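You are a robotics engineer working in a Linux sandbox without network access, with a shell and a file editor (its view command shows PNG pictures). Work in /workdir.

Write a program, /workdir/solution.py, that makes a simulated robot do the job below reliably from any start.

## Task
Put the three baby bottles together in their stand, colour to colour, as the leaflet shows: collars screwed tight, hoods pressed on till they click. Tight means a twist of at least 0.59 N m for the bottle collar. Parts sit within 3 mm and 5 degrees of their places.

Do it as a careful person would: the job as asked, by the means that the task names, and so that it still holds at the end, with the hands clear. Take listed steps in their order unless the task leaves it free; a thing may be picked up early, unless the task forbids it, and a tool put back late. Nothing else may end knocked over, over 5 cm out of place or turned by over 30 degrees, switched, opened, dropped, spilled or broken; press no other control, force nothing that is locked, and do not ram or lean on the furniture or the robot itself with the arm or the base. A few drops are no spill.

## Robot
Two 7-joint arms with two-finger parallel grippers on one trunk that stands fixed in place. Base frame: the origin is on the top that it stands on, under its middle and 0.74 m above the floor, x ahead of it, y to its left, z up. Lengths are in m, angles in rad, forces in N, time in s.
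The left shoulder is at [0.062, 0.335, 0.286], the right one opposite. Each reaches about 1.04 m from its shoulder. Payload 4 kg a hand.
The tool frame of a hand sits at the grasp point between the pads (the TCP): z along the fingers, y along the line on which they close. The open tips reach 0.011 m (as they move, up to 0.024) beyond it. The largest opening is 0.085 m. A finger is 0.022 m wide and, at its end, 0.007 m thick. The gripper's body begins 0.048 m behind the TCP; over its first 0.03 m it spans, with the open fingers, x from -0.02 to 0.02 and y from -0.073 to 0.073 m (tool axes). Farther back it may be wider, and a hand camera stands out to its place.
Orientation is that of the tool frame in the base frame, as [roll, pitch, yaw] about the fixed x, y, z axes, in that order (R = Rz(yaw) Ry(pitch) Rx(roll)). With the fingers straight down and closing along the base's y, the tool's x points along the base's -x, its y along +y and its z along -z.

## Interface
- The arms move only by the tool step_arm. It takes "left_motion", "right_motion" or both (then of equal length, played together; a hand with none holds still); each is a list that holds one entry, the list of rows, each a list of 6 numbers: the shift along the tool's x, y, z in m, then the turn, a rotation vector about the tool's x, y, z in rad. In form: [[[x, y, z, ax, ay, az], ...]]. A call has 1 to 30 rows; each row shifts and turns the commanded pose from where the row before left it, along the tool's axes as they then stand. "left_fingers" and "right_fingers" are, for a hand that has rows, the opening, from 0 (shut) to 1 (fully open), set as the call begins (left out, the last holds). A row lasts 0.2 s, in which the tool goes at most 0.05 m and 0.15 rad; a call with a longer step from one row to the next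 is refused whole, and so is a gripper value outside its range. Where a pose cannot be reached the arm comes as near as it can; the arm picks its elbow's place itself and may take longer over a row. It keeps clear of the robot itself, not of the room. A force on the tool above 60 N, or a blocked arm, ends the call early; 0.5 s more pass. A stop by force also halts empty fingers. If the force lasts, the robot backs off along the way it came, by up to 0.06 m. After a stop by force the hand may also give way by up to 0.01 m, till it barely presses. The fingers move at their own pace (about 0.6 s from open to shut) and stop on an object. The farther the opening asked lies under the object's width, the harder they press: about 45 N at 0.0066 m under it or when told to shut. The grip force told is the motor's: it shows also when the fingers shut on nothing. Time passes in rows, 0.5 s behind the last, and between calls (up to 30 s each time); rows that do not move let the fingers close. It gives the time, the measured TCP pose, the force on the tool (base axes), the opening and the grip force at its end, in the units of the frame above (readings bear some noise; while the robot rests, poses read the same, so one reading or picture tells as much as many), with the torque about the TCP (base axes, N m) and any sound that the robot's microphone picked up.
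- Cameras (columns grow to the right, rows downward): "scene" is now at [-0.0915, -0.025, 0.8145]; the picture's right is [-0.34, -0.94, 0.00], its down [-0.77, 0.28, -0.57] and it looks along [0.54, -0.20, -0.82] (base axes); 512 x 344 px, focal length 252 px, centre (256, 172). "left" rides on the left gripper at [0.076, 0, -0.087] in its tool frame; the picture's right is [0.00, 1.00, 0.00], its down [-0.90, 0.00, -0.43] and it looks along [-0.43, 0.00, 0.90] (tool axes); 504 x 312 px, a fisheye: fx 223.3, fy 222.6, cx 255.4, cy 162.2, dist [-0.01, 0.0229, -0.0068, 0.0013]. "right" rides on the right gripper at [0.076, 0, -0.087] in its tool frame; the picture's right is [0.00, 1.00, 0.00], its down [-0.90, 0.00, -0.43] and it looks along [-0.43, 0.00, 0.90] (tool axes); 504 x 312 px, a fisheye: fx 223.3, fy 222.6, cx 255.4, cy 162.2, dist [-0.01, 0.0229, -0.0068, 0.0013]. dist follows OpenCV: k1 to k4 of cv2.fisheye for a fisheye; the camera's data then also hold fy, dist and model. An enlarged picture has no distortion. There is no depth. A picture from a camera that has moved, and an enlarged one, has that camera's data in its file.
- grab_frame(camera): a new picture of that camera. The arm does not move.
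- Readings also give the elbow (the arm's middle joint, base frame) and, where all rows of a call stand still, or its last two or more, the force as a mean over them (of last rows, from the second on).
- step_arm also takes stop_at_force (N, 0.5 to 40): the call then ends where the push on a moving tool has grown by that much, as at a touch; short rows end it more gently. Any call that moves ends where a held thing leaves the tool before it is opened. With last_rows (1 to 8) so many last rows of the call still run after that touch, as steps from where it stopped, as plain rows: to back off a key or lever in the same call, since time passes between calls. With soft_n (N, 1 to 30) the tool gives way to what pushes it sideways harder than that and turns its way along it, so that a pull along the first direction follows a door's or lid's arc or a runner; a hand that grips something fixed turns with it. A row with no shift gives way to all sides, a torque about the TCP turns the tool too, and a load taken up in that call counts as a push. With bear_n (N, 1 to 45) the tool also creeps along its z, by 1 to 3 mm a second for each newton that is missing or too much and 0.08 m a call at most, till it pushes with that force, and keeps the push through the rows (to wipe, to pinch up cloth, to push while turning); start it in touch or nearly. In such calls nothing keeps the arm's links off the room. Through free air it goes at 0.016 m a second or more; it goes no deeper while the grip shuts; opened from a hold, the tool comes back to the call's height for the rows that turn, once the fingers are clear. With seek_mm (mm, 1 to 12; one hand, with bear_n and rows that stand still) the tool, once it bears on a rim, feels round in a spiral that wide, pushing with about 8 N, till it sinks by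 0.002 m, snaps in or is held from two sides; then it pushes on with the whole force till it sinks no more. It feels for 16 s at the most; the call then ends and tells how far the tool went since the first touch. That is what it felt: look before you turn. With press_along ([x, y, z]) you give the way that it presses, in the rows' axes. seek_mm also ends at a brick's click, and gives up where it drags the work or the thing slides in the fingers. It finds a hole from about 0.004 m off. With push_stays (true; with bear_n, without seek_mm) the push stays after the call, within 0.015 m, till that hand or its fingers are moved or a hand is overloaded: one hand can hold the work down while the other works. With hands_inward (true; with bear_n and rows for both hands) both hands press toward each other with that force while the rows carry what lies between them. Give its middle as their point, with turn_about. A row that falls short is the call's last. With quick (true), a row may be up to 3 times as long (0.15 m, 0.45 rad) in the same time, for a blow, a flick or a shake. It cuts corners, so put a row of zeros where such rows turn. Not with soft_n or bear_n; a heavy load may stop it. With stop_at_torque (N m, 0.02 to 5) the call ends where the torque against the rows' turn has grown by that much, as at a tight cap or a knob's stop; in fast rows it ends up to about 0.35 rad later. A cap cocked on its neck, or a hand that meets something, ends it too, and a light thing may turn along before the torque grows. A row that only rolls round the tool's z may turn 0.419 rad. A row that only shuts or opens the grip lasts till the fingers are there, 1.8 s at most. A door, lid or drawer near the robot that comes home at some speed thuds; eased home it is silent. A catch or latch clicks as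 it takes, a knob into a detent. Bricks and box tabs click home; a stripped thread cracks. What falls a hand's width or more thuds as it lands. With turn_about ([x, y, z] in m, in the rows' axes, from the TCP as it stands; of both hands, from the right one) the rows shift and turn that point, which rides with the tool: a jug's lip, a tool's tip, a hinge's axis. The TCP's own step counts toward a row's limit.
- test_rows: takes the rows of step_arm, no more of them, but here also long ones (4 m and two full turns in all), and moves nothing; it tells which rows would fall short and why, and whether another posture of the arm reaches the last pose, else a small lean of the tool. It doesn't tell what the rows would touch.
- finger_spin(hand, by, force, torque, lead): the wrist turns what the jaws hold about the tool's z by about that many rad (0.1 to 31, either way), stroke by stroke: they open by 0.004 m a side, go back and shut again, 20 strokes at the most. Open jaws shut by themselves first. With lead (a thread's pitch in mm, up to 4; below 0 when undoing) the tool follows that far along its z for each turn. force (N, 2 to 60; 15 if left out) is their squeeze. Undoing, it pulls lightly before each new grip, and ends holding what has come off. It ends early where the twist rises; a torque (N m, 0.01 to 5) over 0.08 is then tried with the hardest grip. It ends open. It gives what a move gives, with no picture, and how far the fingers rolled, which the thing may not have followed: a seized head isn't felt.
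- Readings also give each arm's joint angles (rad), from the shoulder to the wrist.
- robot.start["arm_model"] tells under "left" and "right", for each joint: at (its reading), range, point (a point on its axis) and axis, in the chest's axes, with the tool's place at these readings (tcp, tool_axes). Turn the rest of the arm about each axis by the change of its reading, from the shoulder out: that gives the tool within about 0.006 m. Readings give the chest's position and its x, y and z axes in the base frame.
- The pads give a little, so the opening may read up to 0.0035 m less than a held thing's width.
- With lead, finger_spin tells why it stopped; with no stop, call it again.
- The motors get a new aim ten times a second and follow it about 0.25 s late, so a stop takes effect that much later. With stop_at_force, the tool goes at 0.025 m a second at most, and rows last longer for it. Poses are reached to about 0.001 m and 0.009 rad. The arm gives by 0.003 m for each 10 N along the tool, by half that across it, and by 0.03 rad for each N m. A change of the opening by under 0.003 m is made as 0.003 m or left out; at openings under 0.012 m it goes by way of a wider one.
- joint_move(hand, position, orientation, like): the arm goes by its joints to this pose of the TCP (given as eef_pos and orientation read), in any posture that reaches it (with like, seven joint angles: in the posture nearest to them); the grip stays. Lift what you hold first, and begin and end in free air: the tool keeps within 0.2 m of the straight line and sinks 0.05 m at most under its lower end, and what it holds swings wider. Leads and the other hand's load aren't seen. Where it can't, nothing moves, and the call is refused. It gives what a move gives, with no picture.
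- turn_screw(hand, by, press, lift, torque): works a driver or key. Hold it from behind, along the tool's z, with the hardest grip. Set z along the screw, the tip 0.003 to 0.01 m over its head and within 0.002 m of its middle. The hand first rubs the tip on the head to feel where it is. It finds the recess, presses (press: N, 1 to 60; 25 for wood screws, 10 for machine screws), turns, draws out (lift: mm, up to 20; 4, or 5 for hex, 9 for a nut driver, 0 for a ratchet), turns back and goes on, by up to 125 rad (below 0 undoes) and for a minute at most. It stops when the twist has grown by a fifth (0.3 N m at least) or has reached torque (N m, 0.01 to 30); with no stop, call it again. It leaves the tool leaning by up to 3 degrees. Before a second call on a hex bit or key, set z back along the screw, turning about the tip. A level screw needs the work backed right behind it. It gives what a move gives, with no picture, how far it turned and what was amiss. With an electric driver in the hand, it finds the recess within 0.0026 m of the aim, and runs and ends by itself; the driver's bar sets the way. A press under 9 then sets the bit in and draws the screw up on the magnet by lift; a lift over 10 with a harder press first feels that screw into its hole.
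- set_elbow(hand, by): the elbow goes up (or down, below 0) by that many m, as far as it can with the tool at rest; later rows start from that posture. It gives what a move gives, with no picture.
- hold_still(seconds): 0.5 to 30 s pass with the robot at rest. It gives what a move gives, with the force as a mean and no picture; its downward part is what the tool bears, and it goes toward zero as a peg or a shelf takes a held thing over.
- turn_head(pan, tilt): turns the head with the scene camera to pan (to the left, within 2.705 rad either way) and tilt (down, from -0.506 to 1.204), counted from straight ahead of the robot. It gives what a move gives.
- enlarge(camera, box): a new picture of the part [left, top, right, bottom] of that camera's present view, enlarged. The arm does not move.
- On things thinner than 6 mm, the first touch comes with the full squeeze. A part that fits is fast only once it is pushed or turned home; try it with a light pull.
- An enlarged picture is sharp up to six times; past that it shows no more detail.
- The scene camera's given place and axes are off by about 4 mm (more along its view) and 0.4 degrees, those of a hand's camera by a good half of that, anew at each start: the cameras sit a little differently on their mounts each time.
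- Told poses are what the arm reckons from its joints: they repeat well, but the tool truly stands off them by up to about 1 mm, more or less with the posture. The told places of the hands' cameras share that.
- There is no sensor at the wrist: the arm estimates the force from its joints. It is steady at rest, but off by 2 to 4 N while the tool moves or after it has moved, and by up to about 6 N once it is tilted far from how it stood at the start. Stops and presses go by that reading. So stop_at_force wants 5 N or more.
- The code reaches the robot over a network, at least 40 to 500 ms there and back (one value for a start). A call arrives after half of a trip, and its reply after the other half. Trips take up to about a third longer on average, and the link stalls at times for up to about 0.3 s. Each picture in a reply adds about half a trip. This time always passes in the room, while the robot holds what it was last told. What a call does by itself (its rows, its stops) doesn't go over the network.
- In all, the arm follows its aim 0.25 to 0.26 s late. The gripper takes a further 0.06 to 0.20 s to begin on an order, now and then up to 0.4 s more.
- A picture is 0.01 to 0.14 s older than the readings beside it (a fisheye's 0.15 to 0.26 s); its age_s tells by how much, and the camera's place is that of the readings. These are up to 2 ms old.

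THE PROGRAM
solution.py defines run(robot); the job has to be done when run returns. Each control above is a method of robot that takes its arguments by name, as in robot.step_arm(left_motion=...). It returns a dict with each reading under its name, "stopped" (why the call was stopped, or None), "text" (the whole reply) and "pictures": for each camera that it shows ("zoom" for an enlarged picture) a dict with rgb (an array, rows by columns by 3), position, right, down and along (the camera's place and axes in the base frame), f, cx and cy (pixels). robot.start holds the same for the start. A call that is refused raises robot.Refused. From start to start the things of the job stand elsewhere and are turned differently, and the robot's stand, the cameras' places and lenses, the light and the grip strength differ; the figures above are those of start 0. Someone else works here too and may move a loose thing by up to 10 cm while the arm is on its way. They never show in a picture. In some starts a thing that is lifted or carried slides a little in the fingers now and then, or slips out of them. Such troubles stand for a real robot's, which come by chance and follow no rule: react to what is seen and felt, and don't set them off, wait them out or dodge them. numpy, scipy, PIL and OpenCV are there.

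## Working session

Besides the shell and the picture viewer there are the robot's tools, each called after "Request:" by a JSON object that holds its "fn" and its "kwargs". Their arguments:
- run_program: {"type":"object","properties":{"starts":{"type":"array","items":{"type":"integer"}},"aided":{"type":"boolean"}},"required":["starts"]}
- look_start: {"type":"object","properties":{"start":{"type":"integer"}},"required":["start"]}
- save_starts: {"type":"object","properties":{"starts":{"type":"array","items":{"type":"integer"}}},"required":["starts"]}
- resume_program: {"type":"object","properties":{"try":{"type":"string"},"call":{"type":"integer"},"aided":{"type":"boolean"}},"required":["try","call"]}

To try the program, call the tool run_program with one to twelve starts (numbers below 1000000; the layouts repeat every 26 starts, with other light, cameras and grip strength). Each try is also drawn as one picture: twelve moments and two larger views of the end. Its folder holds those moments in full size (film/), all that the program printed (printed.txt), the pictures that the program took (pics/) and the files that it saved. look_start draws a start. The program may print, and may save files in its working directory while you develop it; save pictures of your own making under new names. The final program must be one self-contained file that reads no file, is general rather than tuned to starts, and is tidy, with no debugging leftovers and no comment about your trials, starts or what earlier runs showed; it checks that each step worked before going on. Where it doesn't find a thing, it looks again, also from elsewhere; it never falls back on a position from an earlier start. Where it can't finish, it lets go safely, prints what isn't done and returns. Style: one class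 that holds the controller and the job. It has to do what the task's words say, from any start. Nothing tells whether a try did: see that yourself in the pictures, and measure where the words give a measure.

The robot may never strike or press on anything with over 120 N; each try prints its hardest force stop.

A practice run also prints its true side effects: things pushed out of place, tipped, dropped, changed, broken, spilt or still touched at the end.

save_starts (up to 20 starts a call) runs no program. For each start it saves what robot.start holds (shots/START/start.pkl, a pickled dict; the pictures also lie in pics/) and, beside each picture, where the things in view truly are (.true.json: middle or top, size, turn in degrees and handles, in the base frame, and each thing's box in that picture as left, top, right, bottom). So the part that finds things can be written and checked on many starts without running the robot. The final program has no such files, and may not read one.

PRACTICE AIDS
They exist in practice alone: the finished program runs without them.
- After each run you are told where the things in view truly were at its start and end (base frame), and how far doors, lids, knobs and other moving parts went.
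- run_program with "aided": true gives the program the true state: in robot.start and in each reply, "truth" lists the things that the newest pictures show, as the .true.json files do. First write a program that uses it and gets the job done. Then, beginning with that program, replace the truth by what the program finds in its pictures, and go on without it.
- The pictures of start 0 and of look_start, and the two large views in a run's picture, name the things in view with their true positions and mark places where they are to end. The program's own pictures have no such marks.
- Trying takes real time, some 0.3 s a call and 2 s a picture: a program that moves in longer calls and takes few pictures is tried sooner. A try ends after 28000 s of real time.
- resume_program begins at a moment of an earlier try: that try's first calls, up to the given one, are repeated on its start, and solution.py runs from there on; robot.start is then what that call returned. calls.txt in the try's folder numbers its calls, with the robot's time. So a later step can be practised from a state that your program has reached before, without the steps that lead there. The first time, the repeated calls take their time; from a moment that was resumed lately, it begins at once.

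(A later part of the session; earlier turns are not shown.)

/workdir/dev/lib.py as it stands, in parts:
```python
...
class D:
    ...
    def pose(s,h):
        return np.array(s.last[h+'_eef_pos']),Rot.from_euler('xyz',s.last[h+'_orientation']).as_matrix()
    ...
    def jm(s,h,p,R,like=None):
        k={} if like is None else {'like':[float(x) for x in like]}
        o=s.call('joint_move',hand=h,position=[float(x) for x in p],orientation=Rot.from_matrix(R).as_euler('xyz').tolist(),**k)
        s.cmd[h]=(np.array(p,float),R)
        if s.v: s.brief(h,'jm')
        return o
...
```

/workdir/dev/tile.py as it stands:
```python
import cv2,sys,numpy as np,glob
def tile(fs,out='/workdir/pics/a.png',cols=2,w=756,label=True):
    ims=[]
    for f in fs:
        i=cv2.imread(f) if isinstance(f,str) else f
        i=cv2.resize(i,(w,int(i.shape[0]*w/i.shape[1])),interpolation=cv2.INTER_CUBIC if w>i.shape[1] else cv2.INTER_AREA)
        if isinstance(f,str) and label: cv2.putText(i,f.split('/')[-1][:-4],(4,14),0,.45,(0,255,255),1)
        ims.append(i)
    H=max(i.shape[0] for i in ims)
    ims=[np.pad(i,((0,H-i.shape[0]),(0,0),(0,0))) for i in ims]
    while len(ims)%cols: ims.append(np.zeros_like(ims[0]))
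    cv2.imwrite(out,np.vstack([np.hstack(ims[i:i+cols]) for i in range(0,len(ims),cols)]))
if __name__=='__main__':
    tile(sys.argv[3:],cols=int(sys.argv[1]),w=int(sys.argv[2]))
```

View /workdir/pics/a.png

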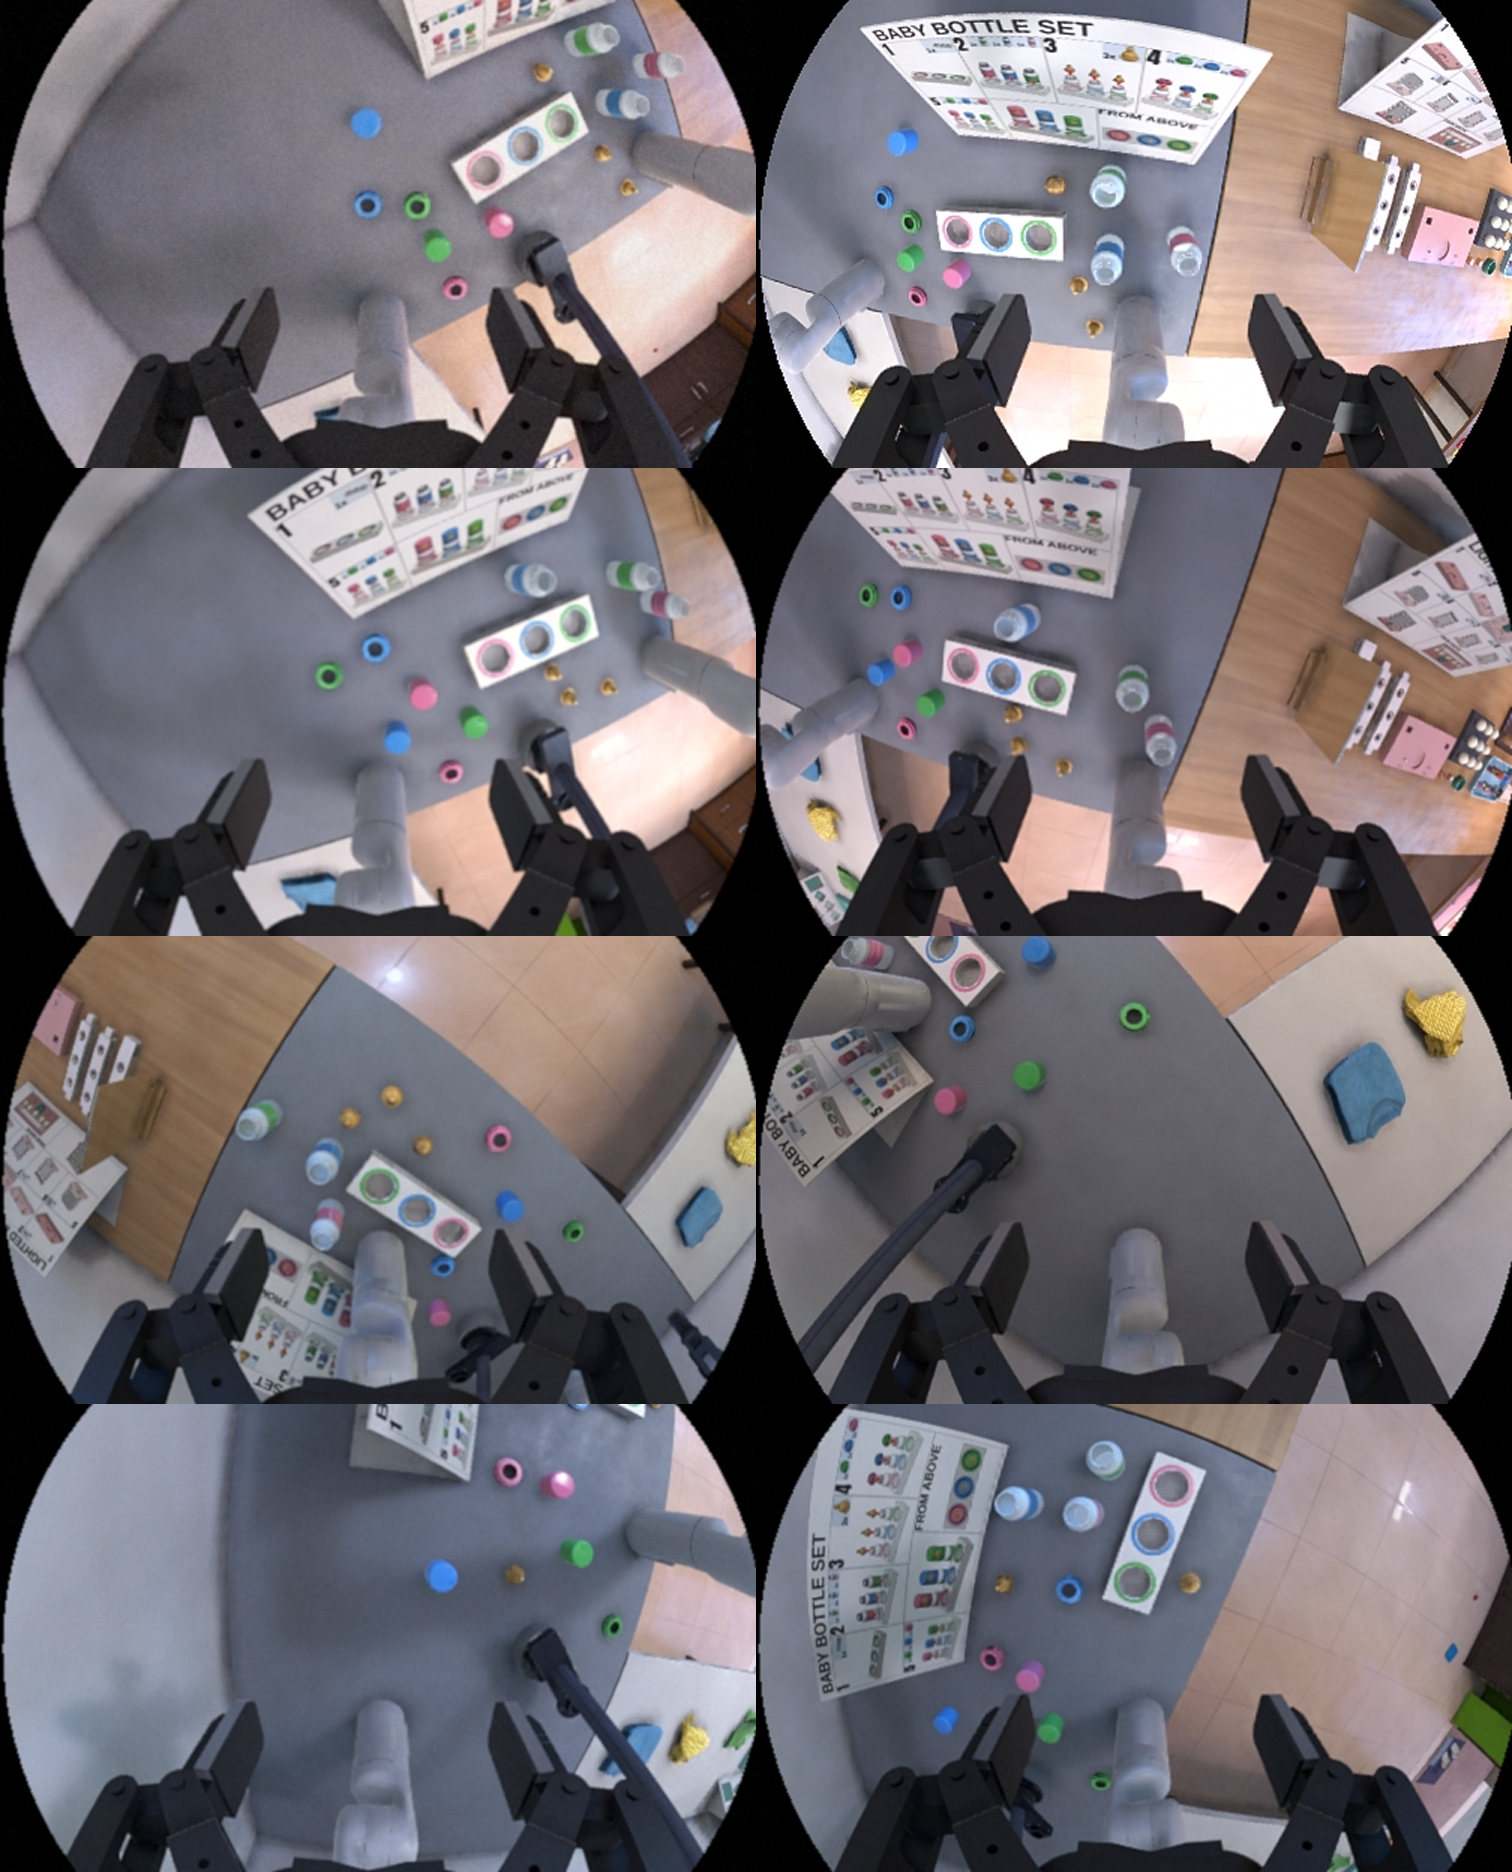

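```bash
cd /workdir; cat > dev/data.py <<'E'
import pickle,glob,numpy as np
def load():
    out={}
    for f in sorted(glob.glob('/workdir/runs/01[89]_start*/data.pkl')+glob.glob('/workdir/runs/020_start*/data.pkl')):
        out[int(f.split('start')[1].split('/')[0])]=pickle.load(open(f,'rb'))
    return out
def project(pic,P):
    v=(np.asarray(P)-pic['position'])@np.array([pic['right'],pic['down'],pic['along']]).T
    if pic.get('model')=='fisheye':
        r=np.hypot(v[...,0],v[...,1])+1e-9; t=np.arctan2(r,v[...,2]); k=pic['dist']
        s=t*(1+k[0]*t**2+k[1]*t**4+k[2]*t**6+k[3]*t**8)/r
    else: s=1/np.maximum(v[...,2],1e-3)
    return np.stack([pic['cx']+pic['f']*v[...,0]*s,pic['cy']+pic.get('fy',pic['f'])*v[...,1]*s],-1)
E
python3 - <<'E'
import sys; sys.path.insert(0,'dev')
from data import *
import cv2
D=load()
W=900
im=np.full((W,W,3),255,np.uint8)
def put(rgb,col,r=2):
    l=np.log(rgb+8.); a=(l[0]-l[1])/np.sqrt(2); b=(l[0]+l[1]-2*l[2])/np.sqrt(6)
    cv2.circle(im,(int(W/2+a*380),int(W/2-b*380)),r,col,-1)
for rr in (.1,.2,.3,.4,.5,1): cv2.circle(im,(W//2,W//2),int(rr*380),(200,200,200),1)
for a in range(0,360,30): cv2.line(im,(W//2,W//2),(int(W/2+500*np.cos(np.radians(a))),int(W/2-500*np.sin(np.radians(a)))),(220,220,220),1)
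for s,d in D.items():
    for pic in d['scene']+d['wrist']:
        g=cv2.blur(pic['rgb'],(3,3)); H,Wd=g.shape[:2]
        def at(P,col,r=2):
            u,v=project(pic,P)
            if 2<u<Wd-2 and 2<v<H-2: put(g[int(v),int(u)].astype(float),col,r)
        for t in d['truth']:
            c=np.array(t['centre']); n=t['name']; to=(pic['position']-c)*[1,1,0]; to/=np.linalg.norm(to)
            if 'hood' in n: at(c+[0,0,.01],(255,0,255)); at(c+np.cross(to,[0,0,1])*.08,(0,0,0),1)
            if 'teat' in n: at(c-[0,0,.005],(0,140,255))
            if 'baby' in n: at(c+to*.025,(255,0,0))
            if 'collar' in n: at(c+to*.018+[0,0,.006],(0,160,0))
            if 'stand' in n:
                y=np.radians(t['yaw']); u=np.array([np.cos(y),np.sin(y),0])
                for k in (-1,0,1): at(c+[0,0,.017]+u*k*.081+np.cross(to,[0,0,1])*.031,(0,0,255))
                at(c+[0,0,.017]+u*.04+np.cross(u,[0,0,1])*.025,(150,150,150))
cv2.imwrite('pics/a.png',im)
E
```

```text
(no output)
```

View /workdir/pics/a.png

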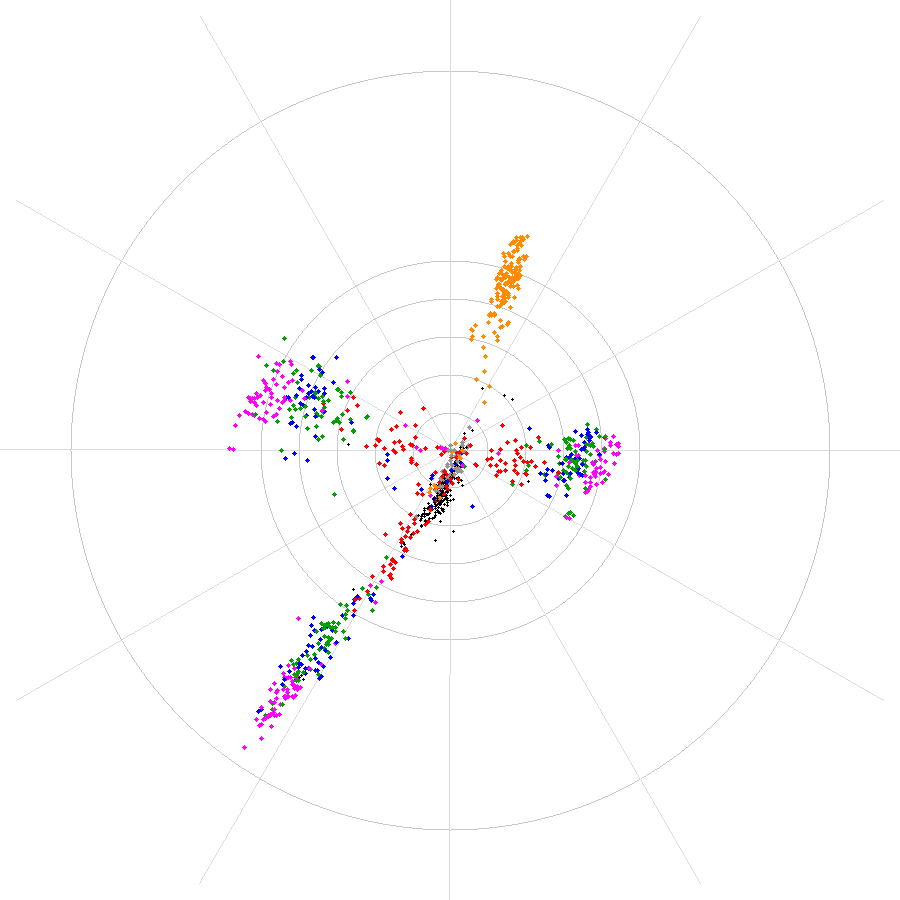

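```bash
cd /workdir
cat > dev/vis.py <<'E'
import cv2
import numpy as np
from scipy.optimize import least_squares
from types import SimpleNamespace as Thing

UP = np.array([0., 0., 1.])
# Colours as points of the log-chromaticity plane, counted from a neutral grey.
GREY = np.array([-.01, -.06])
TINTS = {'pink': (.40, .03), 'blue': (-.39, -.54), 'green': (-.41, .21), 'amber': (.16, .52)}
COLOURS = ('pink', 'blue', 'green')
# Outlines as (radius, height) pairs.
PROFILES = {
    'bottle': [(.023, 0), (.025, .003), (.025, .082), (.017, .095), (.017, .109)],
    'teat': [(.0125, 0), (.0125, .006), (.017, .006), (.017, .008), (.0125, .008), (.012, .016), (.009, .023),
             (.005, .027), (.0055, .034), (.003, .041)],
    'collar': [(.023, 0), (.023, .011), (.0208, .011), (.0208, .0165)],
    'hood': [(.023, 0), (.023, .040), (.020, .044)],
    'ring': [(.0335, 0), (.0335, 0)]}
BAND = (.033, .071)
CIRCLE = np.array([[np.cos(a), np.sin(a)] for a in np.linspace(0, 2 * np.pi, 40, endpoint=False)])


def unit(v):
    return v / (np.linalg.norm(v, axis=-1, keepdims=True) + 1e-12)


def bend(view, angle):
    k = view['dist']
    return angle * (1 + k[0] * angle ** 2 + k[1] * angle ** 4 + k[2] * angle ** 6 + k[3] * angle ** 8)


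def project(view, points):
    v = (points - view['position']) @ np.array([view['right'], view['down'], view['along']]).T
    if view.get('model') == 'fisheye':
        r = np.hypot(v[..., 0], v[..., 1]) + 1e-9
        s = bend(view, np.minimum(np.arctan2(r, v[..., 2]), 1.6)) / r
    else:
        s = 1 / np.maximum(v[..., 2], .01)
    return v[..., :2] * s[..., None] * [view['f'], view.get('fy', view['f'])] + [view['cx'], view['cy']]


def on_level(view, pixel, z):
    """The point at height z that a pixel shows."""
    xy = (np.asarray(pixel) - [view['cx'], view['cy']]) / [view['f'], view.get('fy', view['f'])]
    if view.get('model') == 'fisheye':
        angles = np.linspace(0, 1.5, 200)
        r = np.linalg.norm(xy) + 1e-9
        xy = xy / r * np.tan(np.interp(r, bend(view, angles), angles))
    ray = xy[0] * view['right'] + xy[1] * view['down'] + view['along']
    return view['position'] + ray * (z - view['position'][2]) / min(ray[2], -1e-3)


def tint(view, colour):
    """How strongly, from 0 to 1, each pixel shows this colour."""
    if 'chroma' not in view:
        r, g, b = np.moveaxis(np.log(cv2.GaussianBlur(view['rgb'].astype(np.float32), (0, 0), .6) + 8), -1, 0)
        view['chroma'] = np.stack([(r - g) / 2 ** .5, (r + g - 2 * b) / 6 ** .5], -1) - GREY
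    if colour not in view:
        a, b = TINTS[colour]
        along, across = np.moveaxis(view['chroma'] @ np.array([[a, -b], [b, a]]) / (a * a + b * b), -1, 0)
        view[colour] = np.clip((along - 1.5 * np.maximum(abs(across) - .25 * along, 0) - .2) / .45, 0, 1).astype(np.float32)
    return view[colour]


def circles(profile, foot, axis):
    a = unit(np.cross(axis, [1., 0, 0] if abs(axis[0]) < .9 else [0, 1., 0]))
    r, h = np.array(profile, float).T
    return foot + h[:, None, None] * axis + r[:, None, None] * (CIRCLE @ np.array([a, np.cross(axis, a)]))


def paint(canvas, pixels, value):
    hull = cv2.convexHull(np.round(np.clip(pixels.reshape(-1, 2), -1e4, 1e4) * 64).astype(np.int32))
    cv2.fillConvexPoly(canvas, hull, value, cv2.LINE_AA, 6)


def silhouette(to_canvas, size, eye, kind, foot, axis):
    """Draws what a part shows of its colour."""
    canvas = np.zeros((size, size), np.uint8)
    profile = [(.025, z) for z in BAND] if kind == 'bottle' else PROFILES[kind]
    rims = to_canvas(circles(profile, foot, axis))
    for i in range(len(rims) - 1):
        paint(canvas, rims[i:i + 2], 255)
    height = (eye - foot) @ axis
    gap = {'collar': [(.0135, .0165)], 'ring': [(.028, 0)],
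           'bottle': [(.025, BAND[1]), (.025, .082)] if height > BAND[1] else [(.025, 0), (.025, BAND[0])] if height < BAND[0] else None
           }.get(kind)
    if gap:
        paint(canvas, to_canvas(circles(gap, foot, axis)), 0)
    return canvas.astype(np.float32) / 255


def match(view, kind, colour, pose, start, hidden=(), size=64, blurs=(3., 1.2), steps=4):
    """Fits a part's silhouette to a picture. pose(parameters) gives its foot and axis."""
    x = np.array(start, float)
    rims = project(view, circles(PROFILES[kind], *pose(x))).reshape(-1, 2)
    low, high = rims.min(0), rims.max(0)
    scale = size / (1.5 * (high - low).max() + 4)
    shift = size / 2 - scale * (low + high) / 2
    def to_canvas(points):
        return project(view, points) * scale + shift
    warp = np.array([[scale, 0, shift[0] + scale * .5], [0, scale, shift[1] + scale * .5]])
    source = tint(view, colour)
    if scale < .7:
        source = cv2.GaussianBlur(source, (0, 0), .4 / scale)
    seen = cv2.warpAffine(source, warp, (size, size))
    free = cv2.warpAffine(np.full(source.shape, 255, np.uint8), warp, (size, size))
    for points in hidden:
        paint(free, to_canvas(points), 0)
    free = (free > 250).astype(np.float32)
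    def draw(x):
        return silhouette(to_canvas, size, view['position'], kind, *pose(x))
    soft = .9 * scale
    for blur in blurs:
        def smooth(image, extra=0.):
            return cv2.GaussianBlur(image * free, (0, 0), np.hypot(blur, extra))
        near = cv2.dilate(draw(x), cv2.getStructuringElement(cv2.MORPH_ELLIPSE, (int(size * .11 + soft + blur) * 2 + 1,) * 2)) > .5
        target = smooth(seen)[near]
        for _ in range(steps):
            model = smooth(draw(x), soft)[near]
            d = .7 * (high - low).max() / size / ((high - low).max() / .05)
            slopes = [(smooth(draw(x + d * e) - draw(x - d * e), soft)[near]) / (2 * d) for e in np.eye(len(x))]
            A = np.column_stack(slopes + [model])
            *move, gain = np.linalg.solve(A.T @ A + 1e-6 * np.eye(len(x) + 1), A.T @ target)
            move = np.clip(np.array(move) / max(gain, .15), -.008, .008)
            x += move
            if abs(move).max() < .1 * d:
                break
    whole = draw(x)
    model = smooth(whole, soft)[near]
    a, b = model - model.mean(), target - target.mean()
    return Thing(x=x, score=float(a @ b / np.sqrt((a @ a) * (b @ b) + 1e-6)), gain=float(model @ target / (model @ model + 1e-6)),
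                 shown=float((whole * free).sum() / (whole.sum() + 1e-6)), area=float(whole.sum() / scale ** 2), seen=seen, whole=whole, free=free)


MIDDLES = {'bottle': .052, 'teat': .012, 'collar': .012, 'hood': .024, 'ring': .034}


def sightings(view):
    """All upright parts and rings of the stand that a picture may show."""
    found = []
    for colour in TINTS:
        count, _, stats, middles = cv2.connectedComponentsWithStats((tint(view, colour) > .3).astype(np.uint8))
        for box, middle in zip(stats[1:], middles[1:]):
            spot = on_level(view, middle, .03)
            across = max(box[2:4]) / np.ptp(project(view, circles([(.5e-3, 0)], spot, UP))[0], axis=0).max() * 1e-3
            if box[4] < 12 or not .022 < across < .13 or np.hypot(*spot[:2]) > 1.35:
                continue
            fits = []
            for kind in ['teat'] if colour == 'amber' else ['bottle', 'collar', 'hood', 'ring']:
                z = .034 if kind == 'ring' else 0.
                start = on_level(view, middle, MIDDLES[kind])[:2]
                if kind == 'bottle':
                    start = start + .012 * unit(start - view['position'][:2])
                fit = match(view, kind, colour, lambda x: (np.array([*x, z]), UP), start, size=48, blurs=(1.2,))
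                fit.kind, fit.colour = kind, colour
                fits.append(fit)
            found += fits
    return found
E
cat > dev/t_det.py <<'E'
import sys,time; sys.path.insert(0,'/workdir/dev')
from data import load
from vis import *
import pickle
D=load(); out={}
N={'baby bottle':'bottle','bottle teat':'teat','bottle collar':'collar','bottle hood':'hood'}
for s,d in D.items():
    T=[(N[t['name']],np.array(t['centre'][:2])) for t in d['truth'] if t['name'] in N]
    st=[t for t in d['truth'] if 'stand' in t['name']][0]; y=np.radians(st['yaw'])
    T+=[('ring',np.array(st['centre'][:2])+k*.081*np.array([np.cos(y),np.sin(y)])) for k in (-1,0,1)]
    t0=time.time(); R=[]
    for i,v in enumerate(d['scene']+d['wrist']):
        for f in sightings(v):
            e=[(np.linalg.norm(f.x-p),k,j) for j,(k,p) in enumerate(T)]; e,k,j=min(e)
            R.append((i,f.kind,f.colour,f.x,f.score,f.gain,f.shown,f.area,e,k,j))
    out[s]=R
    best=[max([r[4] for r in R if r[10]==j and r[1]==T[j][0] and r[8]<.015 and r[6]>.7]+[0]) for j in range(15)]
    wrong=sorted([(round(r[4],2),r[1],r[9] if r[8]<.04 else '-',r[0]) for r in R if r[6]>.7 and not(r[1]==r[9] and r[8]<.02)],reverse=True)[:4]
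    print(s,'%.1fs'%(time.time()-t0),len(R),'worst true',sorted([(round(b,2),T[j][0]) for j,b in enumerate(best)])[:3],'wrong',wrong)
pickle.dump(out,open('/tmp/det.pkl','wb'))
E
python3 dev/t_det.py
```

```text
26 1.1s 199 worst true [(0.87, 'collar'), (0.88, 'collar'), (0.88, 'collar')] wrong [(0.89, 'hood', 'collar', 10), (0.89, 'hood', 'collar', 9), (0.88, 'hood', 'collar', 10), (0.87, 'hood', 'collar', 9)]
27 1.8s 372 worst true [(0.91, 'collar'), (0.92, 'collar'), (0.92, 'ring')] wrong [(0.93, 'teat', '-', 10), (0.93, 'bottle', 'collar', 10), (0.9, 'bottle', 'collar', 10), (0.87, 'bottle', 'ring', 7)]
28 1.4s 262 worst true [(0.86, 'collar'), (0.88, 'collar'), (0.88, 'ring')] wrong [(0.95, 'bottle', '-', 5), (0.95, 'bottle', '-', 2), (0.93, 'bottle', 'collar', 9), (0.93, 'bottle', 'collar', 7)]
29 2.9s 603 worst true [(0.82, 'ring'), (0.85, 'collar'), (0.85, 'ring')] wrong [(0.95, 'hood', 'collar', 9), (0.95, 'hood', '-', 4), (0.93, 'hood', '-', 3), (0.93, 'bottle', 'collar', 10)]
30 1.7s 334 worst true [(0, 'bottle'), (0.85, 'collar'), (0.86, 'collar')] wrong [(0.89, 'hood', 'collar', 10), (0.89, 'hood', 'collar', 9), (0.87, 'hood', 'collar', 10), (0.87, 'hood', 'collar', 9)]
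31 1.2s 227 worst true [(0.84, 'collar'), (0.85, 'collar'), (0.85, 'collar')] wrong [(0.94, 'bottle', '-', 2), (0.94, 'bottle', '-', 1), (0.91, 'bottle', '-', 10), (0.89, 'bottle', 'collar', 10)]
32 1.6s 324 worst true [(0.9, 'collar'), (0.91, 'collar'), (0.92, 'collar')] wrong [(0.92, 'bottle', 'collar', 10), (0.91, 'bottle', '-', 10), (0.9, 'bottle', 'collar', 10), (0.89, 'hood', 'collar', 9)]
33 1.7s 316 worst true [(0.84, 'ring'), (0.85, 'collar'), (0.86, 'collar')] wrong [(0.95, 'bottle', '-', 2), (0.9, 'bottle', 'collar', 9), (0.89, 'hood', 'collar', 10), (0.87, 'bottle', 'collar', 9)]
34 1.9s 345 worst true [(0, 'teat'), (0.82, 'collar'), (0.82, 'collar')] wrong [(0.96, 'bottle', 'collar', 7), (0.92, 'hood', 'collar', 10), (0.91, 'hood', 'collar', 9), (0.9, 'bottle', 'collar', 7)]
35 2.1s 399 worst true [(0.9, 'collar'), (0.9, 'collar'), (0.92, 'ring')] wrong [(0.92, 'bottle', '-', 10), (0.92, 'bottle', '-', 10), (0.91, 'collar', '-', 10), (0.89, 'teat', '-', 4)]
36 1.2s 213 worst true [(0.82, 'collar'), (0.86, 'ring'), (0.86, 'ring')] wrong [(0.9, 'hood', 'collar', 9), (0.89, 'teat', '-', 5), (0.89, 'hood', 'collar', 10), (0.86, 'hood', 'collar', 10)]
37 1.8s 335 worst true [(0.86, 'collar'), (0.87, 'ring'), (0.88, 'collar')] wrong [(0.93, 'bottle', '-', 10), (0.92, 'hood', 'collar', 10), (0.91, 'bottle', 'collar', 10), (0.9, 'bottle', 'collar', 9)]
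38 1.3s 229 worst true [(0.77, 'ring'), (0.86, 'collar'), (0.86, 'collar')] wrong [(0.9, 'hood', 'collar', 10), (0.9, 'hood', 'collar', 9), (0.88, 'bottle', 'collar', 9), (0.87, 'bottle', 'hood', 4)]
39 1.4s 269 worst true [(0.89, 'collar'), (0.91, 'collar'), (0.91, 'ring')] wrong [(0.94, 'hood', 'collar', 9), (0.93, 'bottle', 'ring', 7), (0.93, 'bottle', 'collar', 10), (0.92, 'bottle', '-', 10)]
40 1.3s 234 worst true [(0.86, 'ring'), (0.87, 'collar'), (0.87, 'collar')] wrong [(0.91, 'hood', 'collar', 9), (0.88, 'hood', 'collar', 10), (0.88, 'hood', 'collar', 10), (0.88, 'bottle', '-', 10)]
41 1.2s 210 worst true [(0.72, 'collar'), (0.81, 'collar'), (0.82, 'ring')] wrong [(0.94, 'bottle', '-', 2), (0.9, 'hood', '-', 7), (0.87, 'hood', 'collar', 9), (0.85, 'bottle', 'collar', 9)]
42 1.7s 325 worst true [(0, 'ring'), (0.82, 'ring'), (0.84, 'collar')] wrong [(0.96, 'teat', '-', 10), (0.92, 'hood', 'collar', 10), (0.91, 'collar', 'bottle', 4), (0.9, 'bottle', 'collar', 9)]
43 1.2s 205 worst true [(0.85, 'collar'), (0.87, 'collar'), (0.88, 'ring')] wrong [(0.92, 'bottle', 'ring', 10), (0.91, 'teat', '-', 2), (0.9, 'hood', 'collar', 10), (0.89, 'hood', 'collar', 10)]
44 1.9s 351 worst true [(0, 'bottle'), (0, 'teat'), (0.81, 'collar')] wrong [(0.93, 'collar', '-', 9), (0.92, 'hood', 'collar', 10), (0.88, 'bottle', '-', 9), (0.87, 'hood', '-', 9)]/workdir/dev/vis.py:130: RuntimeWarning: Mean of empty slice.
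  a, b = model - model.mean(), target - target.mean()
numpy/_core/_methods.py:144: RuntimeWarning: invalid value encountered in divide
  ret = ret.dtype.type(ret / rcount)
```

```bash
cd /workdir; cat > dev/t_show.py <<'E'
import sys,time; sys.path.insert(0,'/workdir/dev')
from data import load
from vis import *
D=load()
N={'baby bottle':'bottle','bottle teat':'teat','bottle collar':'collar','bottle hood':'hood'}
rows=[]
for s,views in ((27,range(9)),(27,[9,10]),(41,range(9)),(41,[9,10]),(44,range(9))):
    d=D[s]
    T=[(N[t['name']],np.array(t['centre'][:2])) for t in d['truth'] if t['name'] in N]
    st=[t for t in d['truth'] if 'stand' in t['name']][0]; y=np.radians(st['yaw'])
    T+=[('ring',np.array(st['centre'][:2])+k*.081*np.array([np.cos(y),np.sin(y)])) for k in (-1,0,1)]
    V=d['scene']+d['wrist']; row=[]
    for k,p in sorted(T,key=lambda t:t[0]):
        z=.034 if k=='ring' else 0
        best=None
        for i in views:
            u=project(V[i],np.array([*p,z]))
            if not(5<u[0]<500 and 5<u[1]<V[i]['rgb'].shape[0]-5): continue
            for c in TINTS:
                f=match(V[i],k,c,lambda x:(np.array([*x,z]),UP),p,size=48,blurs=(1.2,))
                if f.shown>.7 and (best is None or f.score*min(f.gain,.5)>best.score*min(best.gain,.5)): best=f; best.v=V[i]; best.u=project(V[i],circles(PROFILES[k],np.array([*f.x,z]),UP)).reshape(-1,2)
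        if best is None: row.append(np.zeros((300,100,3),np.uint8)); continue
        lo,hi=best.u.min(0),best.u.max(0); sc=100/(1.5*(hi-lo).max()+4); sh=50-sc*(lo+hi)/2
        rgb=cv2.warpAffine(best.v['rgb'],np.array([[sc,0,sh[0]+sc/2],[0,sc,sh[1]+sc/2]]),(100,100))[...,::-1]
        a=cv2.resize((np.dstack([best.seen]*3)*255).astype(np.uint8),(100,100)); b=cv2.resize((np.dstack([best.seen*0,best.whole,best.seen])*255).astype(np.uint8),(100,100))
        cv2.putText(a,'%.2f %.2f'%(best.score,best.gain),(0,12),0,.4,(0,255,255))
        row.append(np.vstack([rgb,a,b]))
    rows.append(np.hstack(row))
cv2.imwrite('pics/a.png',np.vstack(rows))
E
python3 dev/t_show.py 2>&1 | tail -3
```

```text
(no output)
```

View /workdir/pics/a.png

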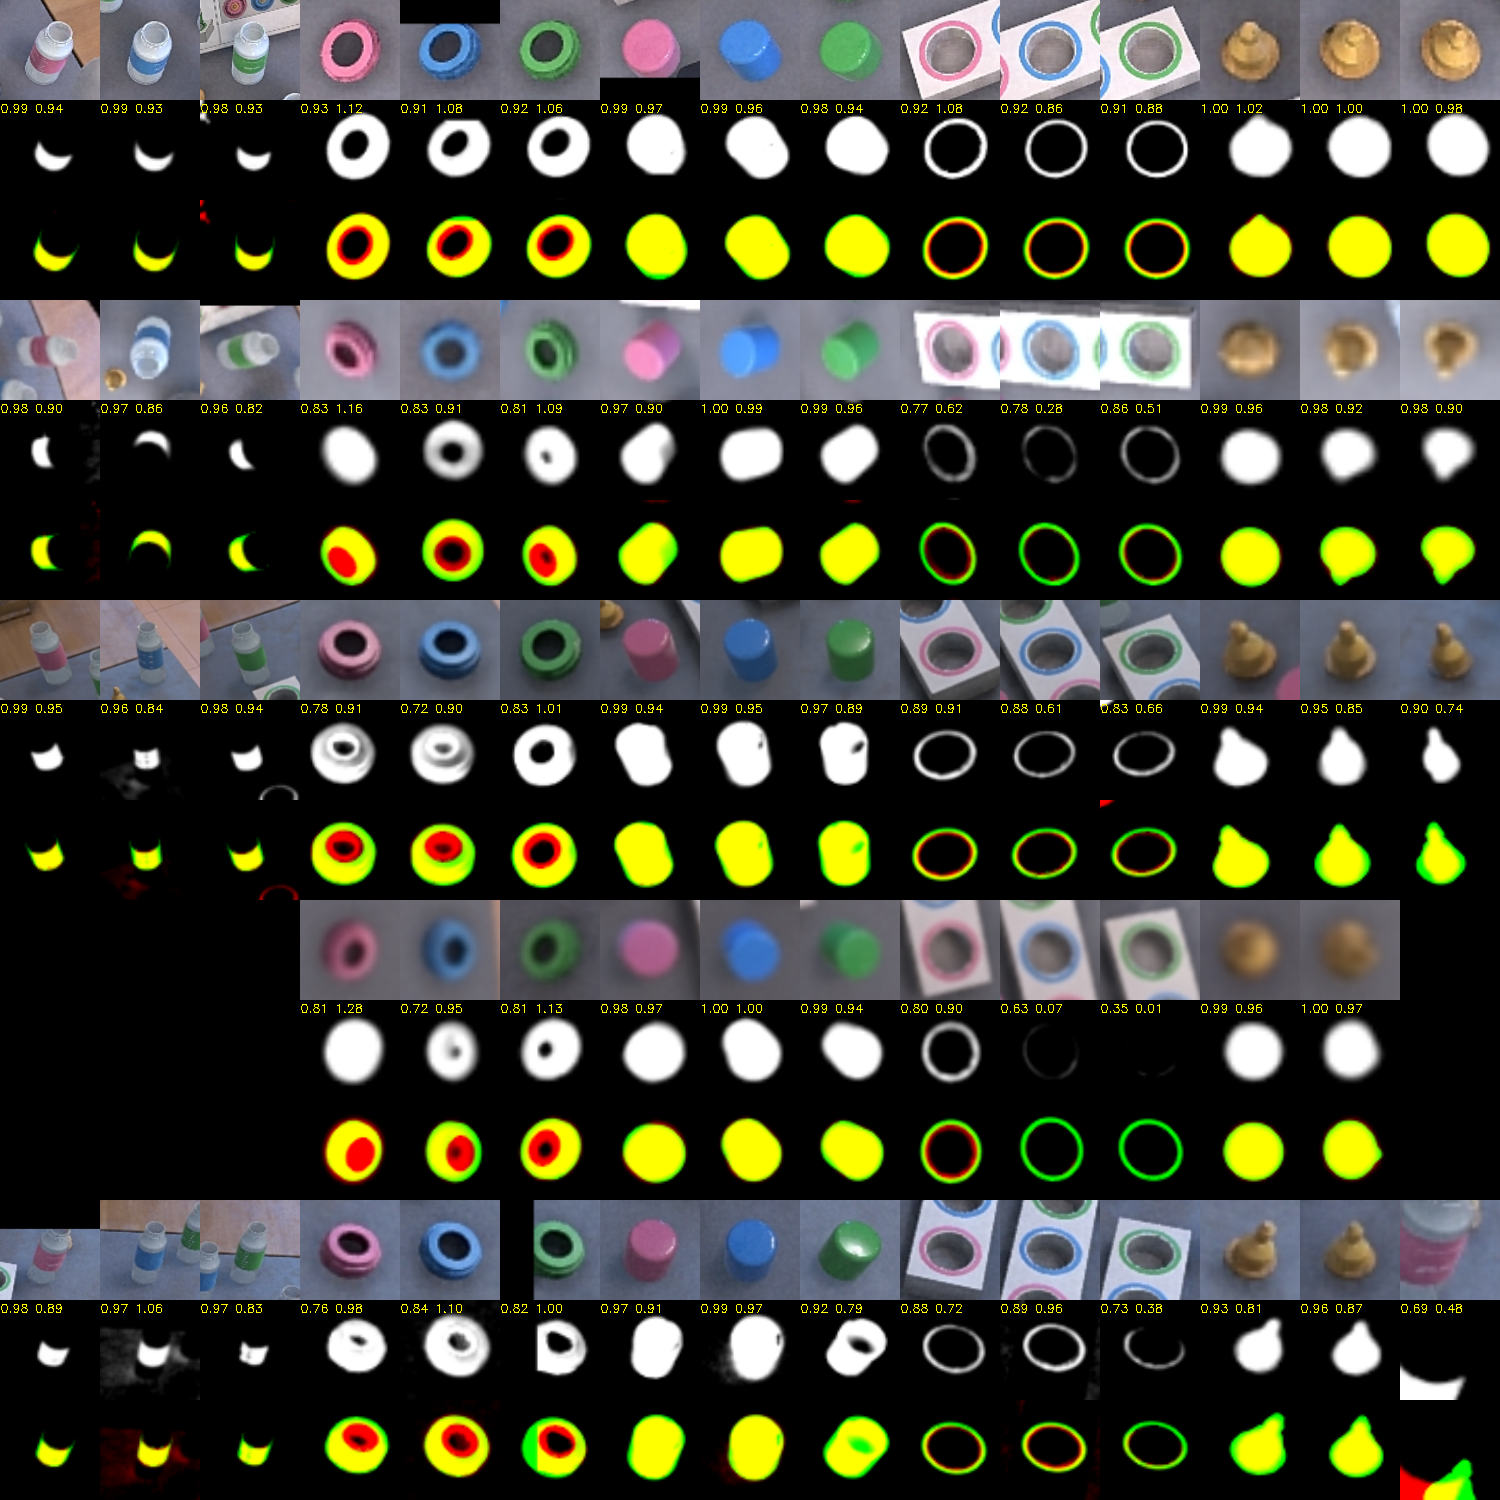

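```bash
cd /workdir; python3 - <<'E'
import re
s=open('dev/vis.py').read()
a=s.index('def tint('); b=s.index('def circles(')
s=s[:a]+'''def tint(view, colour):
    """How strongly, from 0 to 1, each pixel shows this colour."""
    if 'chroma' not in view:
        rgb = cv2.GaussianBlur(view['rgb'].astype(np.float32), (0, 0), .6)
        r, g, b = np.moveaxis(np.log(rgb + 8), -1, 0)
        view['chroma'] = np.stack([(r - g) / 2 ** .5, (r + g - 2 * b) / 6 ** .5], -1) - GREY
        view['light'] = rgb.max(-1)
    if colour not in view:
        a, b = TINTS[colour]
        along, across = np.moveaxis(view['chroma'] @ np.array([[a, -b], [b, a]]) / (a * a + b * b), -1, 0)
        along = along - 1.5 * np.maximum(abs(across) - .25 * along, 0)
        cast = np.clip(np.percentile(np.append(along[along < .45], 0), 80), 0, .25)
        share = np.clip((along - cast - .13) / .45, 0, 1).astype(np.float32)
        beside = cv2.dilate(view['light'] * share, np.ones((5, 5)))
        view[colour] = share * np.clip(3 * view['light'] / (beside + 1) - 1, 0, 1)
    return view[colour]


'''+s[b:]
s=s.replace("'ring': [(.0335, 0), (.0335, 0)]","'ring': [(.0325, 0), (.0325, 0)]").replace("'ring': [(.028, 0)]","'ring': [(.0272, 0)]")
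a=s.index("    whole = draw(x)\n"); b=s.index("MIDDLES =")
s=s[:a]+'''    whole = draw(x)
    _, blobs = cv2.connectedComponents((seen * free > .3).astype(np.uint8))
    near |= np.isin(blobs, blobs[(whole > .5) & (blobs > 0)])
    model, target = smooth(whole, soft)[near], smooth(seen)[near]
    model *= np.clip(gain, .35 if kind == 'ring' else .85, 1)
    return Thing(x=x, score=float(np.minimum(model, target).sum() / (np.maximum(model, target).sum() + 1e-6)), gain=gain,
                 shown=float((whole * free).sum() / (whole.sum() + 1e-6)), area=float(whole.sum() / scale ** 2), seen=seen, whole=whole, free=free)


'''+s[b:]
s=s.replace("soft = .9 * scale","soft = .7 * scale")
open('dev/vis.py','w').write(s)
E
python3 dev/t_det.py 2>&1 | cut -c1-230
```

```text
26 1.3s 199 worst true [(0.7, 'ring'), (0.75, 'bottle'), (0.77, 'collar')] wrong [(0.68, 'hood', 'collar', 10), (0.68, 'hood', 'collar', 9), (0.66, 'hood', 'collar', 10), (0.64, 'bottle', 'collar', 9)]
27 2.3s 411 worst true [(0.78, 'ring'), (0.84, 'collar'), (0.84, 'ring')] wrong [(0.72, 'bottle', 'collar', 10), (0.68, 'bottle', 'collar', 10), (0.66, 'hood', 'collar', 6), (0.66, 'collar', 'bottle', 9)]
28 1.5s 248 worst true [(0.76, 'ring'), (0.77, 'ring'), (0.79, 'collar')] wrong [(0.75, 'bottle', '-', 2), (0.74, 'bottle', '-', 5), (0.73, 'bottle', 'collar', 9), (0.73, 'bottle', 'collar', 7)]
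29 2.1s 380 worst true [(0.69, 'ring'), (0.71, 'bottle'), (0.71, 'ring')] wrong [(0.76, 'hood', 'collar', 9), (0.7, 'bottle', 'collar', 10), (0.68, 'hood', 'collar', 9), (0.64, 'collar', 'bottle', 9)]
30 2.0s 333 worst true [(0, 'bottle'), (0.73, 'ring'), (0.76, 'collar')] wrong [(0.67, 'hood', 'collar', 10), (0.67, 'hood', 'collar', 10), (0.64, 'hood', '-', 8), (0.64, 'collar', 'bottle', 4)]
31 1.5s 231 worst true [(0.73, 'ring'), (0.75, 'collar'), (0.75, 'ring')] wrong [(0.72, 'bottle', '-', 2), (0.72, 'bottle', '-', 1), (0.66, 'bottle', 'collar', 10), (0.64, 'collar', 'bottle', 4)]
32 1.9s 337 worst true [(0.81, 'ring'), (0.84, 'bottle'), (0.84, 'collar')] wrong [(0.72, 'hood', 'collar', 9), (0.7, 'bottle', 'collar', 10), (0.68, 'hood', 'collar', 9), (0.67, 'bottle', 'collar', 10)]
33 1.9s 289 worst true [(0.74, 'ring'), (0.76, 'bottle'), (0.76, 'collar')] wrong [(0.75, 'bottle', '-', 2), (0.74, 'teat', '-', 6), (0.69, 'hood', 'collar', 10), (0.67, 'bottle', 'collar', 9)]
34 1.8s 291 worst true [(0, 'teat'), (0.69, 'ring'), (0.7, 'ring')] wrong [(0.72, 'bottle', 'collar', 7), (0.68, 'hood', 'collar', 10), (0.65, 'collar', 'bottle', 1), (0.65, 'bottle', 'collar', 7)]
35 2.4s 408 worst true [(0.75, 'ring'), (0.82, 'bottle'), (0.82, 'collar')] wrong [(0.79, 'teat', '-', 4), (0.65, 'hood', 'collar', 10), (0.65, 'collar', '-', 9), (0.64, 'hood', 'collar', 10)]
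36 1.5s 223 worst true [(0.69, 'ring'), (0.74, 'ring'), (0.75, 'ring')] wrong [(0.69, 'hood', 'collar', 10), (0.67, 'teat', '-', 5), (0.65, 'hood', 'collar', 10), (0.65, 'hood', 'collar', 9)]
37 2.0s 330 worst true [(0.65, 'bottle'), (0.73, 'collar'), (0.74, 'ring')] wrong [(0.68, 'hood', 'collar', 10), (0.68, 'bottle', 'collar', 10), (0.65, 'bottle', 'collar', 9), (0.64, 'hood', '-', 10)]
38 1.7s 248 worst true [(0.63, 'ring'), (0.68, 'teat'), (0.69, 'teat')] wrong [(0.68, 'hood', 'collar', 10), (0.66, 'hood', 'collar', 10), (0.66, 'collar', 'bottle', 1), (0.65, 'collar', 'bottle', 1)]
39 1.9s 288 worst true [(0.8, 'ring'), (0.81, 'ring'), (0.83, 'ring')] wrong [(0.76, 'hood', 'collar', 9), (0.73, 'bottle', 'collar', 10), (0.7, 'bottle', 'collar', 10), (0.65, 'hood', 'collar', 9)]
40 1.6s 227 worst true [(0.59, 'teat'), (0.71, 'ring'), (0.76, 'ring')] wrong [(0.68, 'hood', 'collar', 10), (0.65, 'hood', 'collar', 10), (0.64, 'hood', 'collar', 10), (0.64, 'hood', 'collar', 9)]
41 1.4s 230 worst true [(0.56, 'teat'), (0.69, 'bottle'), (0.69, 'ring')] wrong [(0.73, 'bottle', '-', 2), (0.67, 'hood', 'collar', 9), (0.63, 'hood', 'collar', 9), (0.63, 'collar', 'bottle', 0)]
42 1.8s 330 worst true [(0, 'ring'), (0.65, 'teat'), (0.67, 'ring')] wrong [(0.7, 'hood', 'collar', 10), (0.69, 'collar', 'bottle', 4), (0.66, 'bottle', 'collar', 9), (0.65, 'bottle', 'hood', 10)]
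43 1.6s 241 worst true [(0.64, 'ring'), (0.71, 'collar'), (0.75, 'collar')] wrong [(0.72, 'hood', 'collar', 10), (0.71, 'hood', 'collar', 10), (0.63, 'collar', 'bottle', 1), (0.62, 'collar', 'bottle', 4)]
44 1.9s 307 worst true [(0, 'bottle'), (0, 'teat'), (0.75, 'collar')] wrong [(0.67, 'hood', 'collar', 10), (0.66, 'collar', '-', 5), (0.65, 'collar', '-', 4), (0.65, 'collar', '-', 2)]
```

```bash
cd /workdir; cat >> dev/vis.py <<'E'


SHEET = (.42, .134, .265)   # the leaflet's width, how far it leans back, and its height


def sheet_points(poses, across, upward):
    """Points of leaflets that stand at (x, y, yaw), the middle of their lower edge; 0..1 spans the sheet."""
    x, y, yaw = (poses[..., i, None] for i in range(3))
    u, v = (across - .5) * SHEET[0], upward * SHEET[1]
    return np.stack([x + u * np.cos(yaw) - v * np.sin(yaw), y + u * np.sin(yaw) + v * np.cos(yaw), upward * SHEET[2] + 0 * x], -1)


def sample(view, image, points):
    u, v = np.moveaxis(np.round(project(view, points)).astype(int), -1, 0)
    inside = (u >= 0) & (v >= 0) & (u < image.shape[1]) & (v < image.shape[0])
    return image[np.clip(v, 0, image.shape[0] - 1), np.clip(u, 0, image.shape[1] - 1)] * inside, inside


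def find_leaflet(views, near):
    """The pose of the printed sheet of the leaflet's size that stands out best from what lies around it."""
    maps = []
    for view in views:
        grey = np.log(view['rgb'].min(-1).astype(np.float32) + 15)
        grey = cv2.GaussianBlur(grey, (0, 0), .7)
        paper = cv2.morphologyEx(grey, cv2.MORPH_CLOSE, np.ones((7, 7)))
        ink = cv2.blur(np.clip((cv2.dilate(paper - grey, np.ones((5, 5))) - .08) / .15, 0, 1), (5, 5))
        maps.append((view, cv2.morphologyEx(grey, cv2.MORPH_CLOSE, np.ones((3, 3))), ink))
    along = np.linspace(.05, .95, 10)
    def border(gap):
        a, b = gap / SHEET[0], gap / .297
        return np.r_[along, along, 0 * along - a, 0 * along + 1 + a], np.r_[0 * along - b, 0 * along + 1 + b, along, along]
    face = [g.ravel() for g in np.meshgrid(along, along[::2] + .05)]
    def score(poses, gap):
        total = 0
        for view, paper, ink in maps:
            facing = (view['position'] - np.c_[poses[:, :2], 0 * poses[:, 0]]) * np.c_[np.sin(poses[:, 2]), -np.cos(poses[:, 2]), 0 * poses[:, 0] + SHEET[1] / SHEET[2]]
            inner, a = sample(view, paper, sheet_points(poses, *border(-gap)))
            outer, b = sample(view, paper, sheet_points(poses, *border(gap)))
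            step = (np.clip(inner - outer, -.1, .3) / .3 * a * b).mean(1)
            print_ = sample(view, ink, sheet_points(poses, *face))[0].mean(1) - .5 * sample(view, ink, sheet_points(poses, *border(.04)))[0].mean(1)
            total = total + (step + print_) * (facing.sum(1) > .03)
        return total
    def grid(*spans):
        return np.stack(np.meshgrid(*spans), -1).reshape(-1, 3)
    offsets = grid(np.arange(-.6, .61, .03), np.arange(-.6, .61, .03), np.arange(-np.pi, np.pi, .15))
    poses = offsets[offsets[:, 1] * np.cos(offsets[:, 2]) > offsets[:, 0] * np.sin(offsets[:, 2])] + [*near, 0]
    for gap, keep, step in ((.02, 30, .012), (.012, 8, .005), (.006, 3, .002)):
        poses = poses[np.argsort(-score(poses, gap))[:keep]]
        poses = (poses[:, None] + grid(*[np.arange(-2, 3)] * 3) * [step, step, 4 * step]).reshape(-1, 3)
    scores = score(poses, .005)
    return poses[scores.argmax()], scores.max() / len(views)
E
cat > dev/t_leaf.py <<'E'
import sys,time; sys.path.insert(0,'/workdir/dev')
from data import load
from vis import *
from tile import tile
D=load(); ims=[]
for s,d in D.items():
    st=[t for t in d['truth'] if 'stand' in t['name']][0]
    lf=[t for t in d['truth'] if 'bottle leaflet' in t['name']]
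    out=[]
    for V in ([d['full']],[d['full']]+d['wrist']):
        t0=time.time(); p,sc=find_leaflet(V,st['centre'][:2])
        if lf:
            y=np.radians(lf[0]['yaw']); c=np.array(lf[0]['centre'][:2])-.0965*np.array([-np.sin(y),np.cos(y)])
            e=p[:2]-c; e=(round(1000*e@[np.cos(y),np.sin(y)]),round(1000*e@[-np.sin(y),np.cos(y)]),round((np.degrees(p[2]-y)+180)%360-180))
        else: e=p.round(3)
        out.append('%s %.2f %.1fs'%(e,sc,time.time()-t0))
    print(s,*out,sep='   ')
    im=d['full']['rgb'][...,::-1].copy()
    u=project(d['full'],sheet_points(p,np.array([0,1,1,0.]),np.array([0,0,1,1.])))
    cv2.polylines(im,[u.astype(np.int32)],True,(0,0,255),1); ims.append(im)
tile(ims,cols=4,w=400)
E
python3 dev/t_leaf.py
```

```text
26   (-3, 8, 1) 1.22 0.6s   (0, 5, 0) 0.66 1.6s
27   (11, 10, 2) 1.45 0.5s   (1, -1, 0) 0.93 1.7s
28   (-11, -3, 0) 1.21 0.5s   (-4, 2, 0) 0.79 1.7s
29   (-6, 6, 1) 1.43 0.6s   (-3, 6, 2) 0.92 1.7s
30   (-12, -2, 1) 1.41 0.5s   (-2, 2, 0) 0.83 1.7s
31   [0.124 0.665 1.446] 0.94 0.5s   [0.143 0.636 1.5  ] 0.67 1.6s
32   (-3, 7, -1) 1.44 0.5s   (-1, 1, 0) 1.16 1.7s
33   [-0.027  0.396  1.602] 1.28 0.5s   [-0.015  0.391  1.622] 0.81 1.7s
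34   (-10, -3, 1) 1.41 0.5s   (-5, 0, 0) 0.86 1.7s
35   (2, 5, 1) 1.46 0.5s   (-5, 1, -1) 1.17 1.7s
36   (-15, 5, 1) 1.30 0.6s   (-3, 5, 1) 0.79 1.8s
37   (-6, 12, 1) 1.43 0.5s   (1, 16, 0) 0.87 1.7s
38   (-16, -4, 0) 1.23 0.4s   (-3, -2, -1) 0.66 1.6s
39   (-7, 3, 0) 1.38 0.4s   (-4, 3, 0) 0.98 1.6s
40   (-16, -2, 0) 1.28 0.5s   (-5, 1, 0) 0.83 1.7s
41   (-9, 8, 0) 1.16 0.4s   (-6, 12, -1) 0.58 1.7s
42   (0, -1, 1) 1.44 0.5s   (1, 1, 0) 0.79 1.6s
43   (-1, 14, 0) 1.43 0.4s   (-1, 14, 0) 0.63 1.6s
44   (-4, -1, 1) 1.09 0.4s   (0, -4, 0) 0.78 1.6s
```

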